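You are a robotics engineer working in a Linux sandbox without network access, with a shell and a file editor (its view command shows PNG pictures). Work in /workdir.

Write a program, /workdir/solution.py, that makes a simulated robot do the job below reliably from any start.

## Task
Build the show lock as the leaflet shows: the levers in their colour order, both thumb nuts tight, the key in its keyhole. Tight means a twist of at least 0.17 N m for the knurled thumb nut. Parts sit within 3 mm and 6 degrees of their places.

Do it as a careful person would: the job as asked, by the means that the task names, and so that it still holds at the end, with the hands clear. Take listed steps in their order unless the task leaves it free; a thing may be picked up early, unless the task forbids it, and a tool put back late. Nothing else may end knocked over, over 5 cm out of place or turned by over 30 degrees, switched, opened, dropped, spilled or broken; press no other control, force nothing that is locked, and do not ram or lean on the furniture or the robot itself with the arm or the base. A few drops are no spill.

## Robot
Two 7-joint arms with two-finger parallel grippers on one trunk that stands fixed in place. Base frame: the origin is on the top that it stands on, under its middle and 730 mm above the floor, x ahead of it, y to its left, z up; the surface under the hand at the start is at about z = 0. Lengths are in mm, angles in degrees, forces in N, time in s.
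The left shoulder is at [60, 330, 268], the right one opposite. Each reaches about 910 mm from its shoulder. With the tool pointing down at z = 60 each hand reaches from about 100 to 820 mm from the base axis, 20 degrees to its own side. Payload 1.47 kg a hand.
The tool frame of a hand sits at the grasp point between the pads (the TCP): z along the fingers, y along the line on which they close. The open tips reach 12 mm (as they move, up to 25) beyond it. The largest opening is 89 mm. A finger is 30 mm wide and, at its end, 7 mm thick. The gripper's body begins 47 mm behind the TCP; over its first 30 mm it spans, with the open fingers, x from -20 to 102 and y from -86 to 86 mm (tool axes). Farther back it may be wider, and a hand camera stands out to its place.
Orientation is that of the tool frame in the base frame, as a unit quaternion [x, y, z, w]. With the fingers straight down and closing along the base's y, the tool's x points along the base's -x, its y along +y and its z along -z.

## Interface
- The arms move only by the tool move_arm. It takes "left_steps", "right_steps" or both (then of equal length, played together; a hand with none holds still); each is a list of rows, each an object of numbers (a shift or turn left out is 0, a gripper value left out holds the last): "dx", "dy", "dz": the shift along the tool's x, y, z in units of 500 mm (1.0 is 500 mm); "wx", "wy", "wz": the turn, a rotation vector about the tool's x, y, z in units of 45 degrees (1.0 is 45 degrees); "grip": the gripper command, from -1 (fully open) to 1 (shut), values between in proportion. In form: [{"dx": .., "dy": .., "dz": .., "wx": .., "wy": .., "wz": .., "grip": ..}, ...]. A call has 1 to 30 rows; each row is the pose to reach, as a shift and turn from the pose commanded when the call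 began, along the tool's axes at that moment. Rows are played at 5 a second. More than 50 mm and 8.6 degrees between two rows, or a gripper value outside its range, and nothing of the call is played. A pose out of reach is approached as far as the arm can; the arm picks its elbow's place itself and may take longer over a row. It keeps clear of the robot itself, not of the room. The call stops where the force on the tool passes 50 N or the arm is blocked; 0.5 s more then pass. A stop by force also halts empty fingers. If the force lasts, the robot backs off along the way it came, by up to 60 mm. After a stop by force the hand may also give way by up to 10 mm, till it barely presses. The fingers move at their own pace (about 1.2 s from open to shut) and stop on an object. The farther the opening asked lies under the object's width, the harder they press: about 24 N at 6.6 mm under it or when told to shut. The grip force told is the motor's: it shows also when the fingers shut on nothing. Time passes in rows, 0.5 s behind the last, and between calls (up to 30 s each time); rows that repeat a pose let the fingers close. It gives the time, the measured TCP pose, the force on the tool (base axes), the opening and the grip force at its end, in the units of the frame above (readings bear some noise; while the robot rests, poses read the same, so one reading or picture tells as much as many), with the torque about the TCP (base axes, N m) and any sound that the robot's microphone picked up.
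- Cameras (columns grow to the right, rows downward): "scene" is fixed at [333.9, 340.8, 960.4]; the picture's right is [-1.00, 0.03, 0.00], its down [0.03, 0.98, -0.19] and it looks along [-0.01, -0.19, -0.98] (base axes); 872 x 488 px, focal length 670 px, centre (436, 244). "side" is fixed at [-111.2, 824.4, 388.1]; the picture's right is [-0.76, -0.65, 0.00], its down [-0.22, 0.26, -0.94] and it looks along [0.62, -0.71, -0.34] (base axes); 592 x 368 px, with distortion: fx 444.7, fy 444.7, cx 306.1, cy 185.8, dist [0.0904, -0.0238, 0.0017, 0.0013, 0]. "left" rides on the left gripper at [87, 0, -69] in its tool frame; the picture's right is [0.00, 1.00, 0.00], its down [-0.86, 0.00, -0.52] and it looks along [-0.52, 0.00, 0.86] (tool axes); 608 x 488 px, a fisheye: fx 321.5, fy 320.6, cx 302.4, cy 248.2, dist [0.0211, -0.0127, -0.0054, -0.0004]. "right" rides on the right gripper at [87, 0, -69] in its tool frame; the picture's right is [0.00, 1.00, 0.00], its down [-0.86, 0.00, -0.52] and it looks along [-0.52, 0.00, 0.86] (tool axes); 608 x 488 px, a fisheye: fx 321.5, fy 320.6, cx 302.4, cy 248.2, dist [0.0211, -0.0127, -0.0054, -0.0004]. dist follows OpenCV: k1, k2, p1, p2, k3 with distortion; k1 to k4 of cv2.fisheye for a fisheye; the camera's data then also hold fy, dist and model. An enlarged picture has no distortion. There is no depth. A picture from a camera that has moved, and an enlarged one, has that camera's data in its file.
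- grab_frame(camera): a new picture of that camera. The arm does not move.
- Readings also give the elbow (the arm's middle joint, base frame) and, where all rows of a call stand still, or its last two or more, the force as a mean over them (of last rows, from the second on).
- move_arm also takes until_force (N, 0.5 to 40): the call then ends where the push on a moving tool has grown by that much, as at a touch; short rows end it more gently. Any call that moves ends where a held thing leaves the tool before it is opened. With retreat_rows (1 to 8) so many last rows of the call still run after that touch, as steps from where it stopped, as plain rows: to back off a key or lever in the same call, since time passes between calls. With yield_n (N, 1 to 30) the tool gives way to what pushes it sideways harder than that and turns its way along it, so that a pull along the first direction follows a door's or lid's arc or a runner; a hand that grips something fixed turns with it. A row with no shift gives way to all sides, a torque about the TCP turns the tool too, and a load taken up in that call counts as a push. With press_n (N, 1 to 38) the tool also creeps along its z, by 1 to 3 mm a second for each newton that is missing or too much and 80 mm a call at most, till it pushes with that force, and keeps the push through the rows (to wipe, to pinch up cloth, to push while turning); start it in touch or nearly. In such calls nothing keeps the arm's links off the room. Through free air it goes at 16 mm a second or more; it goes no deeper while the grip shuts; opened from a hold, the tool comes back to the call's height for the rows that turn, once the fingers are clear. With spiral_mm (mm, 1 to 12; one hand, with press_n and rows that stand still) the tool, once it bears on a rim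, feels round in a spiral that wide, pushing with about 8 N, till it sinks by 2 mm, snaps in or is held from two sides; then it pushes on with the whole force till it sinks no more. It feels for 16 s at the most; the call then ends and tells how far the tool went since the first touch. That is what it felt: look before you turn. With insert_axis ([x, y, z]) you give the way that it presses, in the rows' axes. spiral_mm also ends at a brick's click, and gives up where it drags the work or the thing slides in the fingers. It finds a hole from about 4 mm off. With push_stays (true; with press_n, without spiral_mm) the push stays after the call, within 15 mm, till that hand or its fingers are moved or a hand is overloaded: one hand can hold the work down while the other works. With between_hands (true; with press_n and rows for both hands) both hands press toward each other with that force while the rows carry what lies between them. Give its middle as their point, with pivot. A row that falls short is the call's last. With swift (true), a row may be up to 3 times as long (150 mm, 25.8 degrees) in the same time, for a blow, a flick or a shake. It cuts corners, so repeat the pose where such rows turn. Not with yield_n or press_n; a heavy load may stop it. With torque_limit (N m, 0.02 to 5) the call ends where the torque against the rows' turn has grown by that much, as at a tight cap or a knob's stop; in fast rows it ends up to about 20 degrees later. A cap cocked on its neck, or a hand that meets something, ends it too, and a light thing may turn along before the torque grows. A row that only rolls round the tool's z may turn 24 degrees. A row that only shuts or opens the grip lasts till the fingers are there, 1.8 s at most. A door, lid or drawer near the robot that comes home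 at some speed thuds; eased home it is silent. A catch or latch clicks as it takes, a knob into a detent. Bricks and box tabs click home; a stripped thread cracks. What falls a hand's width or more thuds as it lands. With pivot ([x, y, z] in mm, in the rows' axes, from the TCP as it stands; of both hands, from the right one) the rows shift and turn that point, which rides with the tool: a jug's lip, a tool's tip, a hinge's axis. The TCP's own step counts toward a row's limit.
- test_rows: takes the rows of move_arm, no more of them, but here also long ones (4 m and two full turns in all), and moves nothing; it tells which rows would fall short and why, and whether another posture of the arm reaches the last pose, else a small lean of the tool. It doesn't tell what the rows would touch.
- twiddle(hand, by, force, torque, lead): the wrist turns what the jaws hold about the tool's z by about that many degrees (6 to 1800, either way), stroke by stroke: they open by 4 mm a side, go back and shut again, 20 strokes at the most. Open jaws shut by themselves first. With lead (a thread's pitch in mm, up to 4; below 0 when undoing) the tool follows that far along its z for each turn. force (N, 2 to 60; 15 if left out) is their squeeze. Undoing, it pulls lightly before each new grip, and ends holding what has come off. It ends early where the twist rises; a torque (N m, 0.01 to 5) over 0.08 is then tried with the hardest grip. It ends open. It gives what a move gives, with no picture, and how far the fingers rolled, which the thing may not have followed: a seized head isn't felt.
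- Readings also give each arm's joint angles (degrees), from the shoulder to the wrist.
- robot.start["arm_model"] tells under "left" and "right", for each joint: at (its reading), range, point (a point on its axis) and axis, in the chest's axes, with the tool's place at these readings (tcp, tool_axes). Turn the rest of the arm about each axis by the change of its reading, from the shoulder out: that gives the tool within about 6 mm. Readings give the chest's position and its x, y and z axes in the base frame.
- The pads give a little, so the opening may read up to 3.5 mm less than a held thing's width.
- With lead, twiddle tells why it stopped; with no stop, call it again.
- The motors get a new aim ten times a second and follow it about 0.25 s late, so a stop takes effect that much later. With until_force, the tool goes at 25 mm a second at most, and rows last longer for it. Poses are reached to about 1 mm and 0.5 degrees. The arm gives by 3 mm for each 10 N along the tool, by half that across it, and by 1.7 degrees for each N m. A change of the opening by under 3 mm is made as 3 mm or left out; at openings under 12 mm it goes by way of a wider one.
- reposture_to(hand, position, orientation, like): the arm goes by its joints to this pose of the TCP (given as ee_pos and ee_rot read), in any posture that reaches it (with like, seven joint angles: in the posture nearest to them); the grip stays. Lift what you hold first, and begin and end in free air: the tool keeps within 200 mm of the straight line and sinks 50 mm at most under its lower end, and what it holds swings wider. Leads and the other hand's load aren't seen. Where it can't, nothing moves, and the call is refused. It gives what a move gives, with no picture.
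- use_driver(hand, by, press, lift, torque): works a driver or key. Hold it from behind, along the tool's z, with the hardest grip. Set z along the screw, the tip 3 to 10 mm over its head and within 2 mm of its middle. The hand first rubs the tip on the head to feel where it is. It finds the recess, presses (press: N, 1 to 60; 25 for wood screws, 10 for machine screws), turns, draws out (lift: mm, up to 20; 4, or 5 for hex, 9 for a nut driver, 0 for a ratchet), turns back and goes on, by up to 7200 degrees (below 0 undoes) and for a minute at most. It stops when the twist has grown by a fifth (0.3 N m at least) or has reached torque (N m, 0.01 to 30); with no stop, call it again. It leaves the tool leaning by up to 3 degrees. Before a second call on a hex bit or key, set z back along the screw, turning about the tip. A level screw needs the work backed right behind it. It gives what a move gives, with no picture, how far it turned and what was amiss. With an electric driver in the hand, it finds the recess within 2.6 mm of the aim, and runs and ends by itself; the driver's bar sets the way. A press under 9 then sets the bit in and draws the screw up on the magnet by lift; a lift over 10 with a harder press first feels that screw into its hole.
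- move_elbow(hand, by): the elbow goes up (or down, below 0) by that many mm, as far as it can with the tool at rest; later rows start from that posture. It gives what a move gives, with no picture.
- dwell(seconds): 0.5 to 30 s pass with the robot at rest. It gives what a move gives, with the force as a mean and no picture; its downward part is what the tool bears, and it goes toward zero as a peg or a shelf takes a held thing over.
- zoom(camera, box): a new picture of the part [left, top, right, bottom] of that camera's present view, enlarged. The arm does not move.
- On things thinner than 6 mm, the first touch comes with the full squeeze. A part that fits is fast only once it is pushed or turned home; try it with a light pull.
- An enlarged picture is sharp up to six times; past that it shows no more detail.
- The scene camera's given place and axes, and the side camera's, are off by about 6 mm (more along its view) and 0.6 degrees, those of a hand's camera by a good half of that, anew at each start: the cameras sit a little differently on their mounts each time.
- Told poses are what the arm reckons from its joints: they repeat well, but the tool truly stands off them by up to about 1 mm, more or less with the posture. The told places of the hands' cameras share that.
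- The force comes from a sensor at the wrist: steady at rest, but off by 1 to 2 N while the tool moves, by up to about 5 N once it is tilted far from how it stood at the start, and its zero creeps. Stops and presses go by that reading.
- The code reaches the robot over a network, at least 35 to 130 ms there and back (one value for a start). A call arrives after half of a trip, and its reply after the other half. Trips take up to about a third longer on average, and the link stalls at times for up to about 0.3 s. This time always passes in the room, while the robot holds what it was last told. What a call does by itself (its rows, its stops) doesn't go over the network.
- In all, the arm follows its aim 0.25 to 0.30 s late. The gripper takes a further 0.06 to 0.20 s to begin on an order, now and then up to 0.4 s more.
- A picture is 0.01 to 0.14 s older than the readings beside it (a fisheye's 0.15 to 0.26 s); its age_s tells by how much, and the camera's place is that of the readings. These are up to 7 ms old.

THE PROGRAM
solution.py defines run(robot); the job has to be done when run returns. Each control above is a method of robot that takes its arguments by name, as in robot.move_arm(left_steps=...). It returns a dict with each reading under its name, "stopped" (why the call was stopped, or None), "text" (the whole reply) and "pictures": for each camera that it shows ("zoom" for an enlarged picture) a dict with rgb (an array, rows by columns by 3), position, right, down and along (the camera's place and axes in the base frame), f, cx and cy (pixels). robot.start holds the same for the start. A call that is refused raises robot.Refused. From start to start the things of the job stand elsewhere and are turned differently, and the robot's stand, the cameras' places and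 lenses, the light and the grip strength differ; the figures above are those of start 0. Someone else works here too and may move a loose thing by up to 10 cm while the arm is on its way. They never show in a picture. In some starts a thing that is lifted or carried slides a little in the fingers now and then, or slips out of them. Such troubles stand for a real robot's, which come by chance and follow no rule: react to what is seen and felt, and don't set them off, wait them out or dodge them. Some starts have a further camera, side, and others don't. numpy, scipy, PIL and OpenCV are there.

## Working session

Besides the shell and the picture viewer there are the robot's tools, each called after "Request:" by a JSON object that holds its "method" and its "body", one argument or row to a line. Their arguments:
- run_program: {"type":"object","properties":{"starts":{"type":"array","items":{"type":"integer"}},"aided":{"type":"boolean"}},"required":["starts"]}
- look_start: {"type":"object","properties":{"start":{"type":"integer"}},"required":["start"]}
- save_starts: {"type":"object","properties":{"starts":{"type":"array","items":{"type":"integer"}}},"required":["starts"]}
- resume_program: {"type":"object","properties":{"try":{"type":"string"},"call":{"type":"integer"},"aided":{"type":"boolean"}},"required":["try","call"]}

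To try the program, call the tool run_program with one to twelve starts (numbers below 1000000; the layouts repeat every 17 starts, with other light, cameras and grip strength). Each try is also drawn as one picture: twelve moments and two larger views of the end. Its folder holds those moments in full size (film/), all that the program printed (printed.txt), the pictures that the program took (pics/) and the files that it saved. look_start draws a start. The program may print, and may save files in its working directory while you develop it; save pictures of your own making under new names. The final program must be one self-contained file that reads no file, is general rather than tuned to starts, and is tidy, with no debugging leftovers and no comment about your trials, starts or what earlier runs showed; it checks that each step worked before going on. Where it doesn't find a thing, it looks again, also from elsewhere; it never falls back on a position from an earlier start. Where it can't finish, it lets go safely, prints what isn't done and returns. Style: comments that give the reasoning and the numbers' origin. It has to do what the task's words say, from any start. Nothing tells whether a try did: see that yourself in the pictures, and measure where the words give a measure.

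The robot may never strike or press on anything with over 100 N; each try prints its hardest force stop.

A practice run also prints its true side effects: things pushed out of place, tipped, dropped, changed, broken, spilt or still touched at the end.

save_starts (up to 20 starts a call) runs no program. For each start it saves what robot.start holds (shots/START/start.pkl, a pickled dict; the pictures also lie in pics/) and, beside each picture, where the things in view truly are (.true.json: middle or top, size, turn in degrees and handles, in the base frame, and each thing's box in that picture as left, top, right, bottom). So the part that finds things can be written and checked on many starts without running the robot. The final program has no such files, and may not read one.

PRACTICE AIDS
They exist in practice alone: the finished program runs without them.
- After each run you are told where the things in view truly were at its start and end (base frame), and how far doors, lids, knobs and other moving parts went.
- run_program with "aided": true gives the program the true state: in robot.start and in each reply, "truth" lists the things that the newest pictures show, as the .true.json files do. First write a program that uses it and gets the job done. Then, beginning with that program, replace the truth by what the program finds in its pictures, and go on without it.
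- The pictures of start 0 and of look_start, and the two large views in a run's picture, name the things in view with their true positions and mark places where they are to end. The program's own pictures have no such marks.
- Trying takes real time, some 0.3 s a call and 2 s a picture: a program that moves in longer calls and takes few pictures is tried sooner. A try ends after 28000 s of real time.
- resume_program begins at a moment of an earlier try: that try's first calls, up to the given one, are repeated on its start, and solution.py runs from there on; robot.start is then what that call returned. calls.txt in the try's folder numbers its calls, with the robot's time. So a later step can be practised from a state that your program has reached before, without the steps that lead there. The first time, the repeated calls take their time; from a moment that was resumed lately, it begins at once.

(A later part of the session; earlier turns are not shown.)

```bash
cd /workdir && cat src/30_vision.py src/35_colour.py
```

```text
# ---------------------------------------------------------------------------------------
# Pictures: projecting, searching for a shape, fitting it
# ---------------------------------------------------------------------------------------

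class View:
    """One picture and its camera; fix is the camera's true pose in the frame of its told one."""

    def __init__(self, picture, fix=np.eye(4), blockers=()):
        self.picture = picture
        self.told = np.eye(4)
        axes = np.array([picture[k] for k in ("right", "down", "along")]).T
        self.told[:3, :3] = Rotation.from_matrix(axes).as_matrix()
        self.told[:3, 3] = picture["position"]
        self.pose = self.told @ fix
        self.blockers = list(blockers)
        self.image = cv2.GaussianBlur(picture["rgb"].astype(np.float32), (0, 0), 0.8)

    @property
    def eye(self):
        return self.pose[:3, 3]

    def project(self, points):
        p = self.picture
        x, y, z = np.moveaxis((points - self.eye) @ self.pose[:3, :3], -1, 0)
        if p.get("model") == "fisheye":
            r = np.hypot(x, y) + 1e-9
            angle = np.arctan2(r, z)
            scale = angle * np.polyval(np.r_[p["dist"][::-1], 1], angle ** 2) / r
        else:
            scale = 1 / np.maximum(z, 1e-3)
        return np.stack([p["cx"] + p["f"] * scale * x,
                         p["cy"] + p.get("fy", p["f"]) * scale * y], -1)

    def covers(self, uv, margin=4):
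        height, width = self.image.shape[:2]
        return ((uv > margin) & (uv < [width - margin, height - margin])).all(-1)

    def colours(self, uv):
        """Colours at an (n, m, 2) array of picture coordinates; pixel centres lie at halves."""
        return cv2.remap(self.image, (uv - 0.5).astype(np.float32), None, cv2.INTER_LINEAR,
                         borderMode=cv2.BORDER_REPLICATE)

    def shows(self, shape, T, others=()):
        """Which of the shape's edge points are in the picture and not hidden."""
        probes = apply(T, shape.probes)
        seen = shape.shows(apply(inv(T), self.eye)) & self.covers(self.project(probes))
        for other, U in [*others, *self.blockers]:
            seen[seen] = ~other.hides(apply(inv(U), probes[seen]), apply(inv(U), self.eye))
        return seen

    def model(self, shape, T):
        """The shape with the edges that are of use from this side."""
        return shape if unit(apply(inv(T), self.eye) - shape.centre)[2] > 0.55 else shape.whole


def find_edges(view, points, tangents, reach):
    """Looks across each expected edge, reach mm to either side, for the real one.

    Returns the picture's normals (in mm per pixel) and how far off each edge is (mm, or nan).
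    """
    uv = view.project(points)
    along = unit(view.project(points + 0.1 * tangents) - uv)
    across = along[:, ::-1] * [1, -1]
    mm = np.linalg.norm(points - view.eye, axis=1, keepdims=True) / view.picture["f"]
    span = max(reach / np.median(mm), 2.5)
    offsets = np.arange(-int(span) - 2, int(span) + 3)
    line = uv[:, None] + offsets[:, None] * across[:, None]
    profile = sum(view.colours(line + k * along[:, None]) for k in (-2, 0, 2)) / 3
    slope = np.linalg.norm(profile[:, 2:] - profile[:, :-2], axis=2) / 2
    left, middle, right = slope[:, :-2], slope[:, 1:-1], slope[:, 2:]
    # 2.5 grey levels a pixel stand clear of the grain; nearness counts for more than strength.
    peaks = (middle >= left) & (middle > right) & (middle > 2.5)
    merit = peaks * np.sqrt(middle) * np.exp(-(offsets[2:-2] / span) ** 2)
    k = merit.argmax(1)
    a, b, c = (s[np.arange(len(k)), k] for s in (left, middle, right))
    offset = offsets[2:-2][k] + (a - c) / np.minimum(2 * (a - 2 * b + c), -1e-6)
    return across * mm, np.where(peaks.any(1), offset * mm[:, 0], np.nan)


Fit = namedtuple("Fit", "pose score")


def fit(shape, T, view, freedom, reach=2.5, others=(), axes=None):
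    """Moves the shape from pose T until its edges lie on those of the picture.

    freedom is how far (mm, degrees) it may plausibly be from T, along and about axes, which
    ride on the shape and are level unless given. The score is the share of its visible edge
    that is found within 0.3 mm or 1.3 pixels.
    """
    axes = inv(T) @ pose(*apply(T, shape.centre)) if axes is None else axes
    start, stiffness = T @ axes, np.diag(1 / np.square(freedom))
    nudges = [axes @ step(0.01 * e) @ inv(axes) for e in np.eye(6)]
    for n, span in enumerate(np.r_[np.geomspace(reach, 0.5, 7), 0.5, 0.5]):
        if n % 4 == 0:
            seen = view.shows(shape, T, others)
        if seen.sum() < 20:
            return Fit(T, 0.0)
        local = shape.points[seen]
        points = apply(T, local)
        normals, miss = find_edges(view, points, shape.tangents[seen] @ T[:3, :3].T, span)
        found, uv = np.isfinite(miss), view.project(points)
        J = 100 * np.stack([((view.project(apply(T @ d, local)) - uv) * normals).sum(1)
                            for d in nudges], 1)
        J, miss, move = J[found], miss[found], np.zeros(6)
        strayed = between(start, T @ axes)
        for _ in range(4):
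            # Neighbouring points err alike, so each counts as a measurement good to 0.4 mm.
            weight = 1 / (1 + ((miss - J @ move) / (0.35 * span)) ** 2) ** 2 / 0.4 ** 2
            move = np.linalg.solve((J.T * weight) @ J + stiffness,
                                   (J.T * weight) @ miss - stiffness @ strayed)
        T = T @ axes @ step(move) @ inv(axes)
    limit = np.maximum(0.3, 1.3 * np.linalg.norm(normals[found], axis=1))
    return Fit(T, (np.abs(miss - J @ move) < limit).sum() / len(found))


def best_fit(shape, starts, *arguments, **options):
    return max((fit(shape, T, *arguments, **options) for T in starts), key=lambda f: f.score)


def plan_grid(x, y, z, half_x, half_y, cell):
    gx, gy = np.meshgrid(np.arange(-half_x, half_x, cell), np.arange(-half_y, half_y, cell))
    return np.stack([gx + x, gy + y, np.full_like(gx, z)], -1)


def search(shape, view, poses, spread, best=5):
    """Slides each of the poses (all about one spot) up to spread mm in x and y over the picture.

    The picture is flattened onto the plane of the shape's edges, where a shift of the shape is
    a shift of its image. Edge directions are compared as doubled angles, so that it does not
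    matter which side is the brighter. Returns the best few distinct poses.
    """
    cell = np.clip(shape.radius / 70, 0.3, 1.0)
    spot = np.median(apply(poses[0], shape.points), axis=0)
    spot[:2] = apply(poses[0], shape.centre)[:2]

    def flatten(points):
        rays = points - view.eye
        return (view.eye + rays * ((spot[2] - view.eye[2]) / rays[:, 2:]) - spot) @ [1, 1j, 0]

    drawings = []
    for T in poses:
        seen = shape.shows(apply(inv(T), view.eye))
        at = flatten(apply(T, shape.points[seen]))
        along = flatten(apply(T, shape.points[seen] + 0.1 * shape.tangents[seen])) - at
        drawings.append((at, -along ** 2 / np.abs(along) / np.abs(along).sum()))
    half = max(np.abs(at).max() for at, _ in drawings) + 2
    uv = view.project(plan_grid(*spot, half + spread, half + spread, cell))
    flat = cv2.GaussianBlur(view.colours(uv), (0, 0), 0.8)
    g = cv2.Sobel(flat, cv2.CV_32F, 1, 0) / 8 + 1j * cv2.Sobel(flat, cv2.CV_32F, 0, 1) / 8
    edges = (g ** 2).sum(2) / ((np.abs(g) ** 2).sum(2) + 4.0 ** 2) * view.covers(uv)
    edges = cv2.GaussianBlur(np.dstack([edges.real, edges.imag]).astype(np.float32), (0, 0), 1.2)
    results = []
    for T, (at, weight) in zip(poses, drawings):
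        template = np.zeros((int(2 * half / cell),) * 2 + (2,), np.float32)
        rows, columns = np.round((np.array([at.imag, at.real]) + half) / cell).astype(int)
        np.add.at(template, (rows, columns), np.c_[weight.real, weight.imag])
        _, value, _, (dx, dy) = cv2.minMaxLoc(cv2.matchTemplate(edges, template, cv2.TM_CCORR))
        results.append((value, pose(dx * cell - spread, dy * cell - spread) @ T))
    chosen = []
    for _, T in sorted(results, key=lambda r: -r[0]):
        if len(chosen) < best and all(np.abs(between(T, U)).max() > 5 for U in chosen):
            chosen.append(T)
    return chosen


# ---------------------------------------------------------------------------------------
# Colours, which say where to look
# ---------------------------------------------------------------------------------------

# Ranges of hue (degrees), saturation and brightness, once the mat is scaled to MAT.
MAT = np.array([96.0, 122.0, 99.0])
COLOURS = {
    "mat": ((85, 175), (0.11, 0.34), (45, 165)),
    "red": ((-15, 11), (0.45, 1), (90, 999)),
    "copper": ((11, 29), (0.5, 1), (90, 999)),
    "wood": ((20, 38), (0.28, 0.62), (95, 999)),
    "brass": ((37, 62), (0.42, 1), (75, 999)),
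    "green": ((100, 160), (0.35, 1), (80, 999)),
    "blue": ((195, 240), (0.3, 1), (80, 999)),
    "purple": ((255, 310), (0.25, 1), (80, 999)),
    "steel": ((-30, 330), (0, 0.17), (125, 999)),
    "black": ((-30, 330), (0, 0.35), (0, 88)),
}


def mat_colour(rgb):
    """The mat is the one big greenish area; it tells the light and the camera's colour cast."""
    r, g, b = np.moveaxis(rgb.astype(float), -1, 0)
    return np.median(rgb[(g > 1.1 * r) & (g > 1.05 * b) & (g > 40)], axis=0)


def coloured(rgb, mat, name):
    hsv = cv2.cvtColor((rgb * (MAT / mat)).astype(np.float32), cv2.COLOR_RGB2HSV)
    hsv[..., 0] = (hsv[..., 0] + 30) % 360 - 30
    low, high = np.transpose(COLOURS[name])
    return ((hsv >= low) & (hsv <= high)).all(-1)
```

```bash
cd /workdir && cat src/40_arm.py src/45_job.py
```

```text
# ---------------------------------------------------------------------------------------
# An arm with its gripper and camera
# ---------------------------------------------------------------------------------------

OPEN = 88.7
CARRY = 165.0       # TCP height at which any held part passes over the key, the tallest thing
ELBOW_ROOM = 240.0  # from this distance to its shoulder on, a hand can take any twist


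def tip_reach(gap):
    """How far the finger tips reach beyond the TCP (felt on the table at these openings)."""
    return np.interp(gap, [0, 13, 22, 31, 40, 53, 67, OPEN],
                     [24.8, 25.5, 25.4, 25.0, 24.4, 22.8, 19.8, 12.0])


def finger_shape(gap):
    """Both fingers in the tool's frame: a plate, and a narrower backing that ends short of it.

    They are drawn 0.7 mm too thick, because edges that sink into the soft pads mislead.
    """
    tip, y = tip_reach(gap), gap / 2
    return Shape(*(Prism(rect(-half, half, *sorted((side * near, side * far))), tip - 60, end, (), "")
                   for side in (1, -1)
                   for half, near, far, end in ((15.5, y - 0.7, y + 7.5, tip + 0.5),
                                                (8.5, y + 7, y + 14, tip - 6))))


@cache
def pad_points(gap):
    """Points just inside both fingers' plates, in the tool's frame."""
    return np.array([(x, side * (gap / 2 + out), tip_reach(gap) - up) for x, side, out, up
                     in product(np.arange(-15, 16, 2.5), (1, -1), (0.8, 5), np.arange(0, 40, 2.5))])


@cache
def hand_points(gap):
    """Points on the hand's outside, in the tool's frame, for keeping it clear of things."""
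    tip, y = tip_reach(gap), gap / 2
    half = [(x, y + out, tip - up) for x in (-15, -7, 0, 7, 15) for out in (0, 7) for up in (0, 15)]
    half += [(x, y + 13, tip - 7) for x in (-8, 0, 8)]
    half += [(x, y + out, tip - up) for x in (-14, 14) for out, up in ((0, 39), (14, 40))]
    half += [(0, y + 30, tip - 55), (0, y + 47, tip - 66)]
    half += [(x, b, z) for b in (0, 25, 48) for x, z in ((-20, -47), (24, -47))]
    half += [(x, b, z) for b in (0, 22) for x, z in ((-56, -76), (-56, -116), (68, -72),
                                                     (87, -57), (105, -66), (105, -100))]
    half += [(r * np.cos(a), r * np.sin(a), z) for a in np.linspace(0, np.pi, 5)
             for r, z in ((45, -130), (45, -190), (55, -250), (55, -310))]
    return np.vstack([half, np.multiply(half, [1, -1, 1])])


def eased(length, stride):
    """Shares of a way, row by row: speeding up and slowing down, no row longer than stride."""
    n = int(1.5 * length / stride) + 2
    u = np.arange(1, n + 1) / n
    return u * u * (3 - 2 * u)


class Arm:
    def __init__(self, robot, side, readings):
        self.robot, self.side, self.readings = robot, side, readings
        self.sign = 1 if side == "left" else -1
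        self.shoulder = np.add(robot.start["arm_model"][side]["point"][0],
                               robot.start["chest position"])
        self.lens = robot.start["pictures"][side]
        self.mount = inv(self.pose) @ View(self.lens).told
        self.fix, self.calibrated = np.eye(4), False

    # --- readings

    def call(self, name, **arguments):
        reply = getattr(self.robot, name)(**arguments)
        self.readings.update({k: v for k, v in reply.items() if k.startswith(("left_", "right_"))})
        return reply

    @property
    def pose(self):
        T = np.eye(4)
        T[:3, :3] = Rotation.from_quat(self.readings[self.side + "_ee_rot"]).as_matrix()
        T[:3, 3] = self.readings[self.side + "_ee_pos"]
        return T

    @property
    def gap(self):
        return self.readings[self.side + "_finger_gap"]

    @property
    def joints(self):
        return self.readings[self.side + "_joint angles"]

    # --- plain moves

    def rows(self, poses):
        rows, start, last = [], self.pose, np.zeros(3)
        for T in poses:
            v = between(start, T)
            other_way = v[3:] * (1 - 360 / (np.linalg.norm(v[3:]) + 1e-9))
            last = min(v[3:], other_way, key=lambda w: np.linalg.norm(w - last))
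            rows.append(dict(zip(("dx", "dy", "dz", "wx", "wy", "wz"),
                                 np.r_[v[:3] / 500, last / 45].tolist())))
        return {self.side + "_steps": rows}

    def play(self, poses, **options):
        """Runs through the poses; returns why it was stopped, if it was."""
        for i in range(0, len(poses), 30):
            stopped = self.call("move_arm", **self.rows(poses[i:i + 30]), **options)["stopped"]
            if stopped and "left the tool" in stopped:
                raise Trouble("the part has slipped out of the fingers")
            if stopped:
                return stopped
        return None

    def line(self, target, stride=30.0, start=None):
        start = self.pose if start is None else start
        v = between(start, target)
        length = max(np.linalg.norm(v[:3]), np.linalg.norm(v[3:]) * stride / 6)
        return [start @ step(v * s) for s in eased(length, stride)]

    def run(self, poses):
        stopped = self.play(poses)
        if stopped:
            raise Trouble(f"the {self.side} arm was stopped: {stopped}")

    def move(self, target, stride=30.0):
        self.run(self.line(target, stride) + [target] * 2)

    def settle(self, target):
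        """The motors' aim comes in steps of 1 mm and 0.46 degrees; this finds the nearest."""
        if np.abs(between(self.pose, target)).max() > 2:
            self.move(target, 12)
        for _ in range(4):
            shift, turn = (target - self.pose)[:3, 3], between(self.pose, target)[3:]
            shift *= np.abs(shift) > 0.55
            turn *= np.abs(turn) > 0.33
            if not shift.any() and not turn.any():
                return
            self.run([pose(*shift) @ self.pose @ step(np.r_[0, 0, 0, turn])] * 3)

    def feel(self, target, force=4.0, stride=2.0):
        """Goes straight to the target but stops at a touch; returns the way that is left."""
        start = self.pose
        v = between(start, target)
        n = int(np.linalg.norm(v[:3]) / stride) + 1
        self.play([start @ step(v * k / n) for k in range(1, n + 1)] + [target], until_force=force)
        return between(self.pose, target)[:3] @ v[:3] / (np.linalg.norm(v[:3]) + 1e-9)

    def set_gap(self, gap):
        grip = float(np.clip(1 - 2 * gap / OPEN, -1, 1))
        self.call("move_arm", **{self.side + "_steps": [{"grip": grip}] * 2})

    # --- longer ways

    def polar(self, T):
        """Bearing and distance from the shoulder, height, the wrist's twist, and its lean."""
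        dx, dy = T[:2, 3] - self.shoulder[:2]
        bearing, yaw = np.degrees(np.arctan2(dy, dx)), yaw_of(T) + 180
        lean = between(downward(*T[:3, 3], yaw), T)[3:]
        return np.r_[bearing, np.hypot(dx, dy), T[2, 3], wrap(yaw - bearing - 180), lean]

    def from_polar(self, p):
        a = np.radians(p[0])
        x, y = self.shoulder[:2] + p[1] * np.array([np.cos(a), np.sin(a)])
        return downward(x, y, p[2], p[3] + p[0] + 180) @ step(np.r_[0, 0, 0, p[4:]])

    def way(self, goal):
        """Up, round the shoulder and down. The wrist never twists through its end stop."""
        a, b = self.polar(self.pose), self.polar(goal)
        joint = self.sign * self.joints[6]
        a[3] = joint + wrap(a[3] - joint)
        corners = [a, *(np.maximum(p, np.r_[-999, ELBOW_ROOM, CARRY, [-999] * 4]) for p in (a, b)), b]
        poses = []
        for p, q in zip(corners, corners[1:]):
            d = q - p
            turn = np.linalg.norm(np.r_[d[0] + d[3], d[4:]]) + np.linalg.norm(d[4:]) / 2
            length = max(np.linalg.norm([np.radians(d[0]) * max(p[1], q[1]), d[1], d[2]]), 5 * turn)
            if length > 0.5:
                poses += [self.from_polar(p + d * s) for s in eased(length, 38)]
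        return poses + [goal]

    def reaches(self, goal, *then):
        poses = self.way(goal)
        keep = np.unique(np.linspace(0, len(poses) - 1, 30 - len(then)).round().astype(int))
        try:
            reply = self.robot.test_rows(**self.rows([poses[i] for i in keep] + list(then)))
        except self.robot.Refused:
            return False
        return "every row is in reach" in reply["text"]

    def travel(self, goal):
        self.run(self.way(goal) + [goal])

    def unwind(self):
        """Long ways can wind the shoulder's joints against each other, toward their stops."""
        if abs(self.joints[2]) > 70:
            bearing, _, _, twist = self.polar(self.pose)[:4]
            twist = np.clip(twist, -120, 120)
            T = self.from_polar([bearing, 370, 300, twist, 0, 0, 0])
            self.travel(T)
            self.call("reposture_to", hand=self.side, position=T[:3, 3].tolist(),
                      orientation=Rotation.from_matrix(T[:3, :3]).as_quat().tolist(),
                      like=[float(-self.sign * bearing), -20, 0, 120, 0, 75,
                            float(self.sign * twist)])

    def strain(self, T):
        """A rough measure of how awkward a pose is; infinite if it is not worth testing."""
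        wrist = np.linalg.norm(apply(T, [0, 0, -300])[:2] - self.shoulder[:2])
        if not 150 < wrist < 735:
            return np.inf
        twist = abs(self.polar(T)[3])
        return (max(0, ELBOW_ROOM - wrist) / 10 + max(0, wrist - 650) / 12
                + max(0, twist - 140) / 10 + twist / 300)

    # --- seeing

    def aim(self, point, distance, twist, tilt):
        """Takes the camera to where it looks straight at the point; False if it cannot."""
        T = downward(0, 0, 0, self.polar(pose(*point))[0] + 180 + twist, tilt)
        T = pose(*(point - apply(T @ self.mount, [0, 0, distance]))) @ T
        if not self.reaches(T):
            return False
        self.travel(T)
        self.rest()
        return True

    def rest(self):
        """A picture is up to 0.26 s older than its pose, so the arm has to stand still first."""
        self.call("dwell", seconds=0.5)

    def view(self, picture):
        return View(picture, self.fix, [(finger_shape(self.gap), self.pose)])

    def look(self):
        return self.view(self.call("grab_frame", camera=self.side)["pictures"][self.side])

    def look_closely(self, points, margin):
        """An enlarged picture that just holds the points, with a margin (mm) round them."""
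        lens = View(self.lens)
        lens.pose = self.pose @ self.mount @ self.fix
        height, width = lens.image.shape[:2]
        uv = np.clip(lens.project(points), 0, [width, height])
        margin *= self.lens["f"] / np.linalg.norm(points.mean(0) - lens.eye)
        half = np.clip(np.ptp(uv, axis=0).max() / 2 + margin, width / 12, height / 2)
        middle = np.clip((uv.min(0) + uv.max(0)) / 2, half, [width - half, height - half])
        box = np.r_[middle - half, middle + half].tolist()
        return self.view(self.call("zoom", camera=self.side, box=box)["pictures"]["zoom"])


# ---------------------------------------------------------------------------------------
# The job: which parts, in what order, where they go and how they are held
# ---------------------------------------------------------------------------------------

# pose is the tool's in the part's frame; the penalty ranks grips that would all do.
Grip = namedtuple("Grip", "pose width penalty", defaults=(0.0,))
# A place where the pads can close on a part, across its x, y or z, or on a round section.
Pinch = namedtuple("Pinch", "point across width")
X, Y, Z, ROUND = 0, 1, 2, None
ALL_ROUND = range(0, 360, 20)
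# Any farther, and the camera (positive tilts) or the gripper's body would meet the table.
TILTS = (0, 15, -15, 25, 35, -30, -45, -55)


def grips(x, y, tip, width, yaws, penalty=0.0):
    """Upright grips with the finger tips at (x, y, tip)."""
    return [Grip(downward(x, y, tip + tip_reach(width), yaw), width, penalty) for yaw in yaws]


@dataclass(eq=False)
class Part:
    name: str
    shape: Shape
    colour: str
    patch: tuple             # least and greatest area of that colour, seen from above
    period: int = 360        # it is the same after this turn; 0 if it is round
    rests: tuple = (0,)      # heights at which it waits
    seat: np.ndarray = None  # its place in the case
    entry: float = 0.0       # height of its underside just above what it has to go into or over
    grips: list = field(default_factory=list)    # those that it can be put in with
    pinches: list = field(default_factory=list)  # for moving it to a better place first
    flips: bool = False      # it is the same upside down
    pose: np.ndarray = None  # on the table, or in the case once it is seated
    seated: bool = False
    last_seen: np.ndarray = None
    failed: list = field(default_factory=list)   # tool poses from which it could not be taken

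    @property
    def turns(self):
        return range(0, 360, self.period) if self.period else ALL_ROUND

    def off_upright(self, down):
        turn = angle(down, -UP)
        return min(turn, 180 - turn) if self.flips else turn

    def pinch_grips(self):
        """Ways to pinch it however it lies, with the tool tilted about its closing line."""
        floor = self.shape.lowest(self.pose)
        for point, across, width in self.pinches:
            point, axis = apply(self.pose, point), self.pose[:3, Z if across is ROUND else across]
            bearing = np.degrees(np.arctan2(axis[1], axis[0]))
            if across is ROUND:
                yaws = ALL_ROUND if abs(axis[2]) > 0.95 else (bearing, bearing + 180)
            else:
                yaws = (bearing - 90, bearing + 90) if abs(axis[2]) < 0.35 else ()
            room = point[2] - floor - 0.8
            for yaw, tilt, x in product(yaws, TILTS, (0, -10, 10)):
                # The point lies x off the pads' middle, and as deep in as their low corner lets it.
                a = np.radians(tilt)
                depth = min(9, (room - (15 - np.sign(a) * x) * abs(np.sin(a))) / np.cos(a))
                if depth >= min(3, room):
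                    grip = inv(self.pose) @ downward(*point, yaw, tilt) @ pose(
                        -x, 0, depth - tip_reach(width))
                    if not self.shape.contains(apply(grip, pad_points(width))).any():
                        yield Grip(grip, width, abs(tilt) / 10 + abs(x) / 10 + (9 - depth) / 2)


def parts_in_order():
    parts = [
        # No finger fits between latch and wall, so it is held where its head sticks out.
        Part("latch bar", LATCH, "steel", (300, 1800), seat=pose(25, 33, FLOOR), entry=RIM + 3,
             grips=grips(43, 0, 3, 13.4, [0]),
             pinches=[Pinch((31, 0, 10), Y, 13.4), Pinch((31, 0, 10), Z, 20),
                      Pinch((37, -4, 10), X, 27.9), Pinch((37, -4, 16), X, 27.9)]),
        # The pivot stands at the very end of the bolt's slot; 0.3 mm inward gives it room.
        Part("bolt", BOLT, "brass", (1300, 4000), seat=pose(21.7, 2, FLOOR), entry=RIM + 3,
             grips=grips(37.25, 0, 7, 37.4, [90, 270]),
             pinches=[Pinch((30, 0, 10.6), Y, 21.6), Pinch((34, 0, 10.6), Z, 20),
                      Pinch((37.2, 0, 11), X, 37.4), Pinch((37.2, 0, 16), X, 37.4)]),
        # Holding the sleeve 3 mm off centre keeps the fingers from the wall.
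        Part("sleeve", SLEEVE, "copper", (50, 600), seat=pose(*KEYWAY, FLOOR), entry=FLOOR + 7,
             grips=grips(0, 3, 13, 15, [90, 270]), flips=True,
             pinches=[Pinch((0, 0, z), ROUND, 15) for z in (4.5, 11.5, 18.5)]),
        Part("follower", FOLLOWER, "brass", (130, 900), 180, seat=pose(*FOLLOWER_SEAT, FLOOR),
             entry=FLOOR + 7, grips=grips(0, 0, 25.3, 13.6, ALL_ROUND),
             pinches=[Pinch((0, 0, z), ROUND, 13.6) for z in (3, 25, 29)])]
    # Levers are held at the window end, where the fingers miss the sleeve. On their ribs the
    # finger tips can reach below them.
    for layer, name in enumerate(("red", "blue", "gold", "green", "purple")):
        parts.append(Part(name + " lever", LEVER, name.replace("gold", "brass"), (700, 2200),
                          rests=(18, 0), seat=pose(-1, 2, FLOOR + 3.55 + 3 * layer), entry=RIM + 3,
                          grips=grips(27, 0, -1.5, 30, [0, 180]) + grips(27, 0, 0.3, 30, [0, 180], 9),
                          pinches=[Pinch((10, 0, 1.5), Y, 30)]))
    parts += [
        Part("collar", COLLAR, "steel", (40, 330), 0, (18, 0), pose(*PIVOT, FLOOR + 18.55), RIM + 3,
             grips(0, 0, 0.8, 15, ALL_ROUND), [Pinch((0, 0, 2.5), ROUND, 15),
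                                               Pinch((0, 0, 2.5), Z, 4.6)], True),
        Part("cover", COVER, "black", (130, 750), rests=(18, 9, 0), seat=pose(0, 0, RIM + 0.1),
             entry=STUD_TOP + 3, grips=grips(-4, 10, 8, 17, [0, 180]),
             pinches=[Pinch((-4, 10, 17), ROUND, 17)])]
    parts += [Part("nut", NUT, "brass", (250, 750), 0, seat=pose(*stud, RIM + 4.05),
                   entry=STUD_TOP + 3, grips=grips(0, 0, 4.5, 23, ALL_ROUND),
                   pinches=[Pinch((0, 0, 8.5), ROUND, 23)]) for stud in STUDS]
    # The key's weight is all on its bit's side; with its foot that way too, it stands straight.
    return parts + [Part("key", KEY, "steel", (200, 1000), entry=RIM + 8,
                         seat=pose(KEYWAY[0], KEYWAY[1] - 0.5, FLOOR),
                         grips=grips(0, 0, 57, 4, [90, 270]))]
```

```bash
cd /workdir && cat src/50_table.py src/60_bench.py
```

```text
# ---------------------------------------------------------------------------------------
# The table from above: where the hand has room, and where a part may be
# ---------------------------------------------------------------------------------------

def disc(size):
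    return cv2.getStructuringElement(cv2.MORPH_ELLIPSE, (int(size), int(size)))


def opened(mask, size):
    return cv2.morphologyEx(mask.astype(np.uint8), cv2.MORPH_OPEN, np.ones((size, size))) > 0


def finger_shadow(view, uv):
    """Which of these picture coordinates the fingers cover."""
    mask = np.zeros(view.image.shape[:2], np.uint8)
    for shape, T in view.blockers:
        for side in (shape.corners[:, 1] > 0, shape.corners[:, 1] < 0):
            corners = view.project(apply(T, shape.corners[side])).astype(np.int32)
            cv2.fillConvexPoly(mask, cv2.convexHull(corners), 1)
    return cv2.remap(cv2.dilate(mask, disc(9)), uv.astype(np.float32), None, cv2.INTER_NEAREST) > 0


class TableMap:
    CELL = 2.0

    def __init__(self, feet):
        self.grid = plan_grid(330, 150, 0, 430, 610, self.CELL)
        self.free = np.zeros(self.grid.shape[:2], bool)
        self.whiteness = np.zeros(self.free.shape, np.int16)
        self.feet = feet

    def add(self, view):
        """Wherever one picture shows the mat, nothing stands; paper is white in most of them."""
        uv = view.project(self.grid)
        rays = self.grid - view.eye
        good = view.covers(uv) & (np.hypot(rays[..., 0], rays[..., 1]) < -1.3 * rays[..., 2])
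        good &= ~finger_shadow(view, uv)
        rgb, mat = view.colours(uv), mat_colour(view.image)
        self.free |= opened(coloured(rgb, mat, "mat") & good, 4)
        self.whiteness += good * (2 * coloured(rgb, mat, "steel") - 1)

    def cells(self, points):
        return np.round((points[..., :2] - self.grid[0, 0, :2]) / self.CELL).astype(np.int32)

    def on_mat(self, points):
        j, i = np.clip(self.cells(points), 0, np.array(self.free.shape[::-1]) - 1).T
        return self.free[i, j].all()

    def explain(self, shape, T):
        """What the pictures showed here is a known thing, which is drawn wherever it now is."""
        mask = np.zeros(self.free.shape, np.uint8)
        cv2.fillConvexPoly(mask, cv2.convexHull(self.cells(apply(T, shape.corners))), 1)
        mask = cv2.dilate(mask, disc(9)) > 0
        self.whiteness[mask] = 0
        if shape.lowest(T) < 5:
            self.free |= mask

    def room(self, things, clutter):
        """Returns a function: by how many mm (up to 16) do these points miss everything?

        clutter is the height assumed for whatever is neither mat nor known. White paper beyond
        the parts is a leaflet, which rises 1.6 mm for each mm, up to 270 mm.
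        """
        white = opened((self.whiteness > 0) & ~self.free & (self.grid[..., 0] > 450), 3)
        paper = np.cumsum(cv2.dilate(white.astype(np.uint8), np.ones((21, 1))), axis=1) > 0
        slope = np.minimum(1.6 * self.CELL * np.cumsum(paper, axis=1), 270)
        # To the left of the last of the mat, the table has ended.
        table = np.cumsum(self.free[::-1], axis=0)[::-1] > 0
        heights = (np.maximum(slope, clutter) * (table & ~self.free)).astype(np.float32)
        for centre, radius in self.feet:
            heights[np.linalg.norm(self.grid[..., :2] - centre, axis=2) < radius] = 999
        for shape, T in things:
            for prism, block in zip(shape.prisms, shape.blocks):
                corners = apply(T, block)
                cells = self.cells(corners)
                upright = lean_of(T @ prism.frame) < 10
                line = cells[len(cells) // 2:] if upright else cv2.convexHull(cells)
                layer = cv2.fillPoly(np.zeros_like(heights), [line], corners[:, 2].max())
                heights = np.maximum(heights, layer)
        margins = np.array([0, 2, 4, 6, 10, 16])
        layers = np.array([cv2.dilate(heights, disc(m + 1)) for m in margins])

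        def room(points):
            j, i = np.clip(self.cells(points), 0, np.array(heights.shape[::-1]) - 1).T
            # Finger tips may just graze what they stand over; the arm gives that much.
            return margins[(points[:, 2] + 0.5 > layers[:, i, j]).all(1)].max(initial=-1)
        return room


def colour_mark(shape):
    """The point of an upright shape that the middle of its patch of colour shows."""
    return {CASE: (0, 0, 30), BLOCK: (0, 0, 30), COVER: (-4, 10, 16), LATCH: (10, 0, 12),
            BOLT: (6, 0, 12)}.get(shape, (0, 0, 0.6 * shape.high[2]))


def patches(view, part):
    """Places where the picture shows about as much of the part's colour as the part has."""
    cell, half = 1.2, 0.8 * view.eye[2]
    grid = plan_grid(*view.eye[:2], part.rests[0] + colour_mark(part.shape)[2], half, half, cell)
    uv = view.project(grid)
    seen = view.covers(uv) & (np.linalg.norm(grid[..., :2] - view.eye[:2], axis=2) < half)
    seen &= ~finger_shadow(view, uv)
    rgb, mat = view.colours(uv), mat_colour(view.image)
    ground = coloured(rgb, mat, "mat")
    wood = coloured(rgb, mat, "wood")
    mask = opened(coloured(rgb, mat, part.colour) & ~ground & seen, 2).astype(np.uint8)
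    mask = cv2.morphologyEx(mask, cv2.MORPH_CLOSE, disc(7 if part.shape is LATCH else 3))
    _, labels, stats, centres = cv2.connectedComponentsWithStats(mask)
    cut = set(labels[cv2.dilate((~seen).astype(np.uint8), disc(5)) > 0])
    found = []
    for label, (_, _, width, depth, count) in enumerate(stats):
        compact = max(width, depth) * cell < 2 * part.shape.radius + part.shape.high[2] + 4
        if label not in cut and compact and part.patch[0] < count * cell ** 2 < part.patch[1]:
            spot = grid[0, 0] + np.r_[centres[label] * cell, 0]
            near = (np.linalg.norm(grid - spot, axis=2) < part.shape.radius + 25) & seen
            # Things lie on the mat or on wooden rests; the leaflet's pictures do not.
            if (ground | wood * (len(part.rests) > 1))[near].mean() > 0.3:
                found.append(spot)
    return sorted(found, key=lambda spot: np.linalg.norm(spot - view.eye))


def yaws_for(part):
    """Turns so close together that the part's ends move by less than 3 mm between them."""
    return np.arange(0, part.period or 1, np.clip(150 / part.shape.radius, 2.5, 10))


def recognise(part, view, spot):
    """Tries the part upright, at every turn and resting height, about the spot of its colour."""
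    shape, mark, ray = part.shape, colour_mark(part.shape), spot - view.eye
    fits = []
    for rest in part.rests:
        # The cover may have slid half off its rest.
        leans = [(12, 0), (-12, 0), (0, 14), (0, -14)] if rest == 9 else [(0, 0)]
        at = pose(*(view.eye + ray * (rest + mark[2] - view.eye[2]) / ray[2]))
        poses = [at @ pose(0, 0, 0, yaw, *lean) @ inv(pose(*mark))
                 for yaw in yaws_for(part) for lean in leans]
        starts = search(shape, view, poses, 6 + 0.15 * shape.radius, 4)
        fits.append(best_fit(shape, starts, view, lying_freedom(shape)))
    return max(fits, key=lambda f: f.score)


def lying_freedom(shape):
    """A thing at rest may have shifted and turned, but hardly risen or tipped."""
    if shape is COVER:
        return 9, 9, 9, 9, 9, 9
    return 9, 9, (5 if shape is CASE else 0.5), 0.3, 0.3, 9


# ---------------------------------------------------------------------------------------
# Finding things
# ---------------------------------------------------------------------------------------

# Spots that the left camera looks down on, with the wrist's twist. The first six cover the
# table; the others show it again from other sides.
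LOOKOUTS = [(300, 180, 135), (270, 400, 135), (470, 370, 135), (470, 140, 135), (430, -70, 90),
            (250, -40, 135), (250, 130, -120), (350, -120, -90), (430, 120, -120),
            (420, 330, -120), (290, 340, -120), (330, 230, 90)]
SURE = 0.68    # wrong shapes and wrong turns score under 0.6, right ones over 0.75
LIKELY = 0.55  # enough for a thing that is expected just there


class Bench:
    """Knows where everything is, and looks again when it does not."""

    def __init__(self, robot):
        readings = dict(robot.start)
        self.left, self.right = Arm(robot, "left", readings), Arm(robot, "right", readings)
        self.active = self.right
        self.case = Part("case", CASE, "black", (7000, 19000))
        self.block = Part("key's block", BLOCK, "wood", (1200, 3800))
        self.parts = parts_in_order()
        self.key = self.parts[-1]
        self.ribs = {}
        self.held = None    # the grip on the part in the active hand
        self.ending = None  # how that part is to go in
        # The arms' feet, and the camera's post between them.
        self.map = TableMap([(self.left.shoulder[:2], 64), (self.right.shoulder[:2], 64),
                             ((0, 0), 52)])

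    # --- what is known

    def where(self, part):
        return self.case.pose @ part.pose if part.seated else part.pose

    def things(self, but=None):
        """Shapes and poses of all that is known."""
        return [(p.shape, self.where(p)) for p in [self.case, self.block, *self.parts]
                if p is not but and p.pose is not None]

    def inside(self, but=None):
        """What is in the case and hides edges there; the cover is clear."""
        return [(p.shape, self.where(p)) for p in self.parts
                if p.seated and p is not but and p.shape is not COVER]

    def note(self, part, T):
        if part.flips and T[2, 2] < -0.5:
            T = T @ pose(z=2 * part.shape.centre[2], pitch=180)
        part.pose, part.last_seen = T, apply(T, part.shape.centre)
        if part.shape is LEVER and abs(T[2, 3] - 18) < 1 and lean_of(T) < 2:
            self.ribs[part] = raised(T, -T[2, 3])

    # --- the arms

    def park(self, arm):
        twist = np.clip(arm.polar(arm.pose)[3], -130, 130)
        arm.travel(arm.from_polar([55 if arm is self.left else -25, 400, 330, twist, 0, 0, 0]))

    def use(self, arm):
        """One arm works at a time; the other waits off to its side."""
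        if arm is not self.active:
            self.park(self.active)
            self.active = arm
        if not self.held:
            arm.unwind()
        if not arm.calibrated and self.case.pose is not None:
            self.calibrate(arm)

    def calibrate(self, arm):
        """Finds the camera's true place: only from there does the case seem to keep still."""
        told, seen = [], []
        # Were the case always in mid-picture, its turn could not be told from the camera's.
        for twist, dx, dy in ((140, 50, 0), (70, 0, 50), (0, 50, -50), (-70, 0, -50), (-140, 50, 50)):
            spots = [(self.case.pose[:3, 3] + [side * dx, side * dy, 30], 250, twist, tilt)
                     for tilt, side in ((-10, 1), (-10, -1), (-28, 1), (10, -1))]
            if any(arm.aim(*spot) for spot in spots):
                view = arm.look_closely(apply(self.case.pose, CASE.corners), 14)
                start = search(CASE, view, [self.case.pose @ pose(yaw=a) for a in (-2, 0, 2)], 20)[0]
                found = self.fit_case([raised(start, dz) for dz in range(-8, 9, 2)], view,
                                      (20, 20, 20, 2, 2, 5))
                if found.score > SURE:
                    told.append(view.told)
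                    seen.append(inv(view.pose) @ found.pose)

        def misfit(v):
            # A degree counts as 2 mm. The last terms: the case stands on the table, and the
            # camera is within some 4 mm and 0.4 degrees of its told place.
            fix, case = step(v[:6]), self.case.pose @ step(v[6:])
            return np.concatenate([between(case, T @ fix @ S) * [1, 1, 1, 2, 2, 2]
                                   for T, S in zip(told, seen)]
                                  + [[0.3 * case[2, 3]], 0.04 * v[:3], 0.4 * v[3:6]])

        solved = least_squares(misfit, np.zeros(12))
        if len(told) < 3 or np.abs(solved.fun).max() > 1.5:
            raise CaseMoved(f"the {arm.side} camera could not be calibrated on the case")
        arm.fix, arm.calibrated = step(solved.x[:6]), True
        self.note(self.case, self.case.pose @ step(solved.x[6:]))

    # --- searching

    def scan(self, arm, wanted):
        """Looks for the wanted things from where the arm is."""
        view = arm.look()
        if arm.calibrated:
            self.map.add(view)
        for part in wanted:
            for spot in patches(view, part):
                taken = any(np.linalg.norm(apply(T, shape.centre)[:2] - spot[:2]) < 14
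                            for shape, T in self.things() if shape not in (CASE, COVER))
                if part.pose is None and not taken:
                    close = arm.look_closely(spot[None], 1.25 * part.shape.radius + 10)
                    found = recognise(part, close, spot)
                    if found.score > SURE:
                        self.note(part, found.pose)

    def survey(self, wanted, lookouts, at_least=0):
        for n, (x, y, twist) in enumerate(lookouts):
            missing = [p for p in wanted if p.pose is None]
            if not missing and n >= at_least:
                break
            self.use(self.left)
            if self.left.aim(np.array([x, y, 0.0]), 380, twist, -28):
                self.scan(self.left, missing)
        for shape, T in self.things():
            self.map.explain(shape, T)

    def look_round(self, arm, point, distance):
        """Takes the camera to one side of the point after another."""
        for twist in sorted((130, 45, -45, -130), key=lambda t: abs(t - arm.polar(arm.pose)[3])):
            if any(arm.aim(point, distance, twist, tilt) for tilt in (-20, 0, -35)):
                yield

    def find(self, part):
        """Looks for a thing that is not where it was: first about there, then everywhere."""
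        if part is self.key:
            return self.find_key()
        part.pose = None
        last = self.active.pose[:3, 3] if part.last_seen is None else part.last_seen
        for _ in self.look_round(self.active, last * [1, 1, 0], 300):
            self.scan(self.active, [part])
            if part.pose is not None:
                break
        self.survey([part], sorted(LOOKOUTS, key=lambda spot: np.linalg.norm(spot[:2] - last[:2])))
        if part.pose is None:
            raise Trouble(f"the {part.name} is nowhere to be seen")

    def find_case(self):
        """With parts in it the case's colour is no guide, but it cannot have gone far."""
        arm, (x, y), yaw = self.active, self.case.pose[:2, 3], yaw_of(self.case.pose)
        freedom = 9, 9, 5, 0.5, 0.5, 5
        for _ in self.look_round(arm, np.array([x, y, 0]), 380):
            view, starts = arm.look(), []
            for dx, dy in product((-75, 0, 75), repeat=2):
                poses = [pose(x + dx, y + dy, 0, yaw + a) for a in np.arange(-80, 81, 2.5)]
                starts += search(CASE, view, poses, 40, 2)
            rough = max((self.fit_case([T], view, freedom) for T in starts), key=lambda f: f.score)
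            view = arm.look_closely(apply(rough.pose, CASE.corners), 14)
            found = self.fit_case([raised(rough.pose, dz) for dz in range(-8, 9, 2)], view, freedom)
            if found.score > SURE:
                return self.note(self.case, found.pose)
        raise CaseMoved("the case is nowhere to be seen")

    def find_key(self):
        if self.block.pose is None:
            self.find(self.block)
        for _ in self.look_round(self.active, apply(self.block.pose, KEY.centre), 230):
            if self.look_at_key(self.active):
                return
        self.block.pose = None
        raise Trouble("the key is not in its block")

    # --- measuring

    def look_at_key(self, arm):
        """Measures the key in its block, which shows its turn better than it does itself."""
        corners = np.vstack([BLOCK.corners, apply(KEY_IN_BLOCK, KEY.corners)])
        view = arm.look_closely(apply(self.block.pose, corners), 8)
        if not self.measure_loose(self.block, view):
            return False
        T = self.block.pose @ KEY_IN_BLOCK
        found = fit(view.model(KEY, T), T, view, (1, 1, 1, 2, 2, 5), 2.5, [(BLOCK, self.block.pose)])
        if found.score > LIKELY:
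            self.note(self.key, T)
        return found.score > LIKELY

    def look_at_loose(self, arm, part):
        """Measures a loose part from close by; False if it has gone."""
        if part is self.key:
            return self.look_at_key(arm)
        return self.measure_loose(part, arm.look_closely(apply(part.pose, part.shape.corners), 10))

    def measure_loose(self, part, view):
        T, shape = part.pose, view.model(part.shape, part.pose)
        middle = pose(*apply(T, shape.centre))
        turned = [middle @ pose(yaw=a) @ inv(middle) @ T for a in (-3, 0, 3)]
        found = best_fit(shape, [T] + search(shape, view, turned, 8, 2), view,
                         lying_freedom(part.shape), 2.5, [(CASE, self.case.pose)] + self.inside())
        if found.score > LIKELY + 0.05:
            self.note(part, found.pose)
        return found.score > LIKELY + 0.05

    def fit_case(self, starts, view, freedom, held=()):
        # The cover's own edges would be taken for those of the walls below it.
        contents = [(p.shape, starts[0] @ p.pose) for p in self.parts if p.seated]
        return best_fit(CASE, starts, view, freedom, 2, contents + list(held))

    def look_at_case(self, arm, held=()):
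        """Measures the case with this arm's camera, from where the arm is."""
        view, freedom = arm.look(), (3, 3, 1, 0.3, 0.3, 2)
        T = pose(*self.case.pose[:2, 3], 0, yaw_of(self.case.pose))
        found = self.fit_case([raised(T, dz) for dz in (0, -1, 1)], view, freedom, held)
        if found.score < SURE:
            starts = search(CASE, view, [T @ pose(yaw=a) for a in range(-8, 9, 2)], 15, 3)
            found = self.fit_case([found.pose] + starts, view, freedom, held)
        if found.score < LIKELY:
            raise CaseMoved("the case is not where it was")
        self.note(self.case, found.pose)

    def look_at_seated(self, arm, part):
        """The part's pose in the case, or None if it is not about where it is expected."""
        T = self.where(part)
        view = arm.look_closely(apply(T, part.shape.corners), 8)
        shape = view.model(part.shape, T)
        # A nut can only be higher or lower on its stud; the others were felt to be down.
        freedom = {NUT: (0.3, 0.3, 4, 0.5, 0.5, 1), KEY: (1, 1, 1, 3, 3, 3)}.get(
            part.shape, (2, 2, 0.5, 0.5, 0.5, 3))
        options = view, freedom, 2, [(CASE, self.case.pose)] + self.inside(part)
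        found = fit(shape, T, *options)
        if found.score < SURE:
            starts = search(shape, view, [T @ pose(yaw=a) for a in range(-12, 13, 3)], 8, 3)
            found = best_fit(shape, [found.pose] + starts, *options)
        return inv(self.case.pose) @ found.pose if found.score > LIKELY else None

    def look_at_held(self, arm, part, lifted=True):
        """The grip as it really is; the pads fix three of its six freedoms.

        One picture hardly tells x from z. Before the lift z is known, as the part still lies
        there; after it, what changes is that the part sinks or swings.
        """
        grip = self.held
        T = arm.pose @ inv(grip.pose)
        view = arm.look_closely(apply(T, part.shape.corners), 7)
        shape, pads = view.model(part.shape, T), grip.pose @ pose(z=tip_reach(grip.width) - 6)
        spin = 6 if part.shape.radius < 20 or part.shape is COVER else 0.7
        freedom = (0.4, 0.4, 2, 0.5, 1.5, spin) if lifted else (2, 0.5, 0.3, 0.7, 0.5, spin)
        options = dict(others=[(CASE, self.case.pose)] + self.inside(), axes=pads)
        found = fit(shape, T, view, freedom, 2, **options)
        if found.score < SURE or np.abs(between(T @ pads, found.pose @ pads))[:3].max() > 1.5:
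            slid = [T @ pads @ pose(x, 0, z, pitch=pitch) @ inv(pads)
                    for x, z, pitch in product((-3, 0, 3), (0, 3, 6), (-20, -10, 0, 10, 20))]
            other = best_fit(shape, slid, view, (2, 0.5, 5, 0.5, 8, spin), **options)
            found = other if other.score > found.score + 0.05 else found
        if found.score < 0.45:
            raise Trouble(f"the {part.name} is not in the fingers as it should be")
        return grip._replace(pose=inv(found.pose) @ arm.pose)
```

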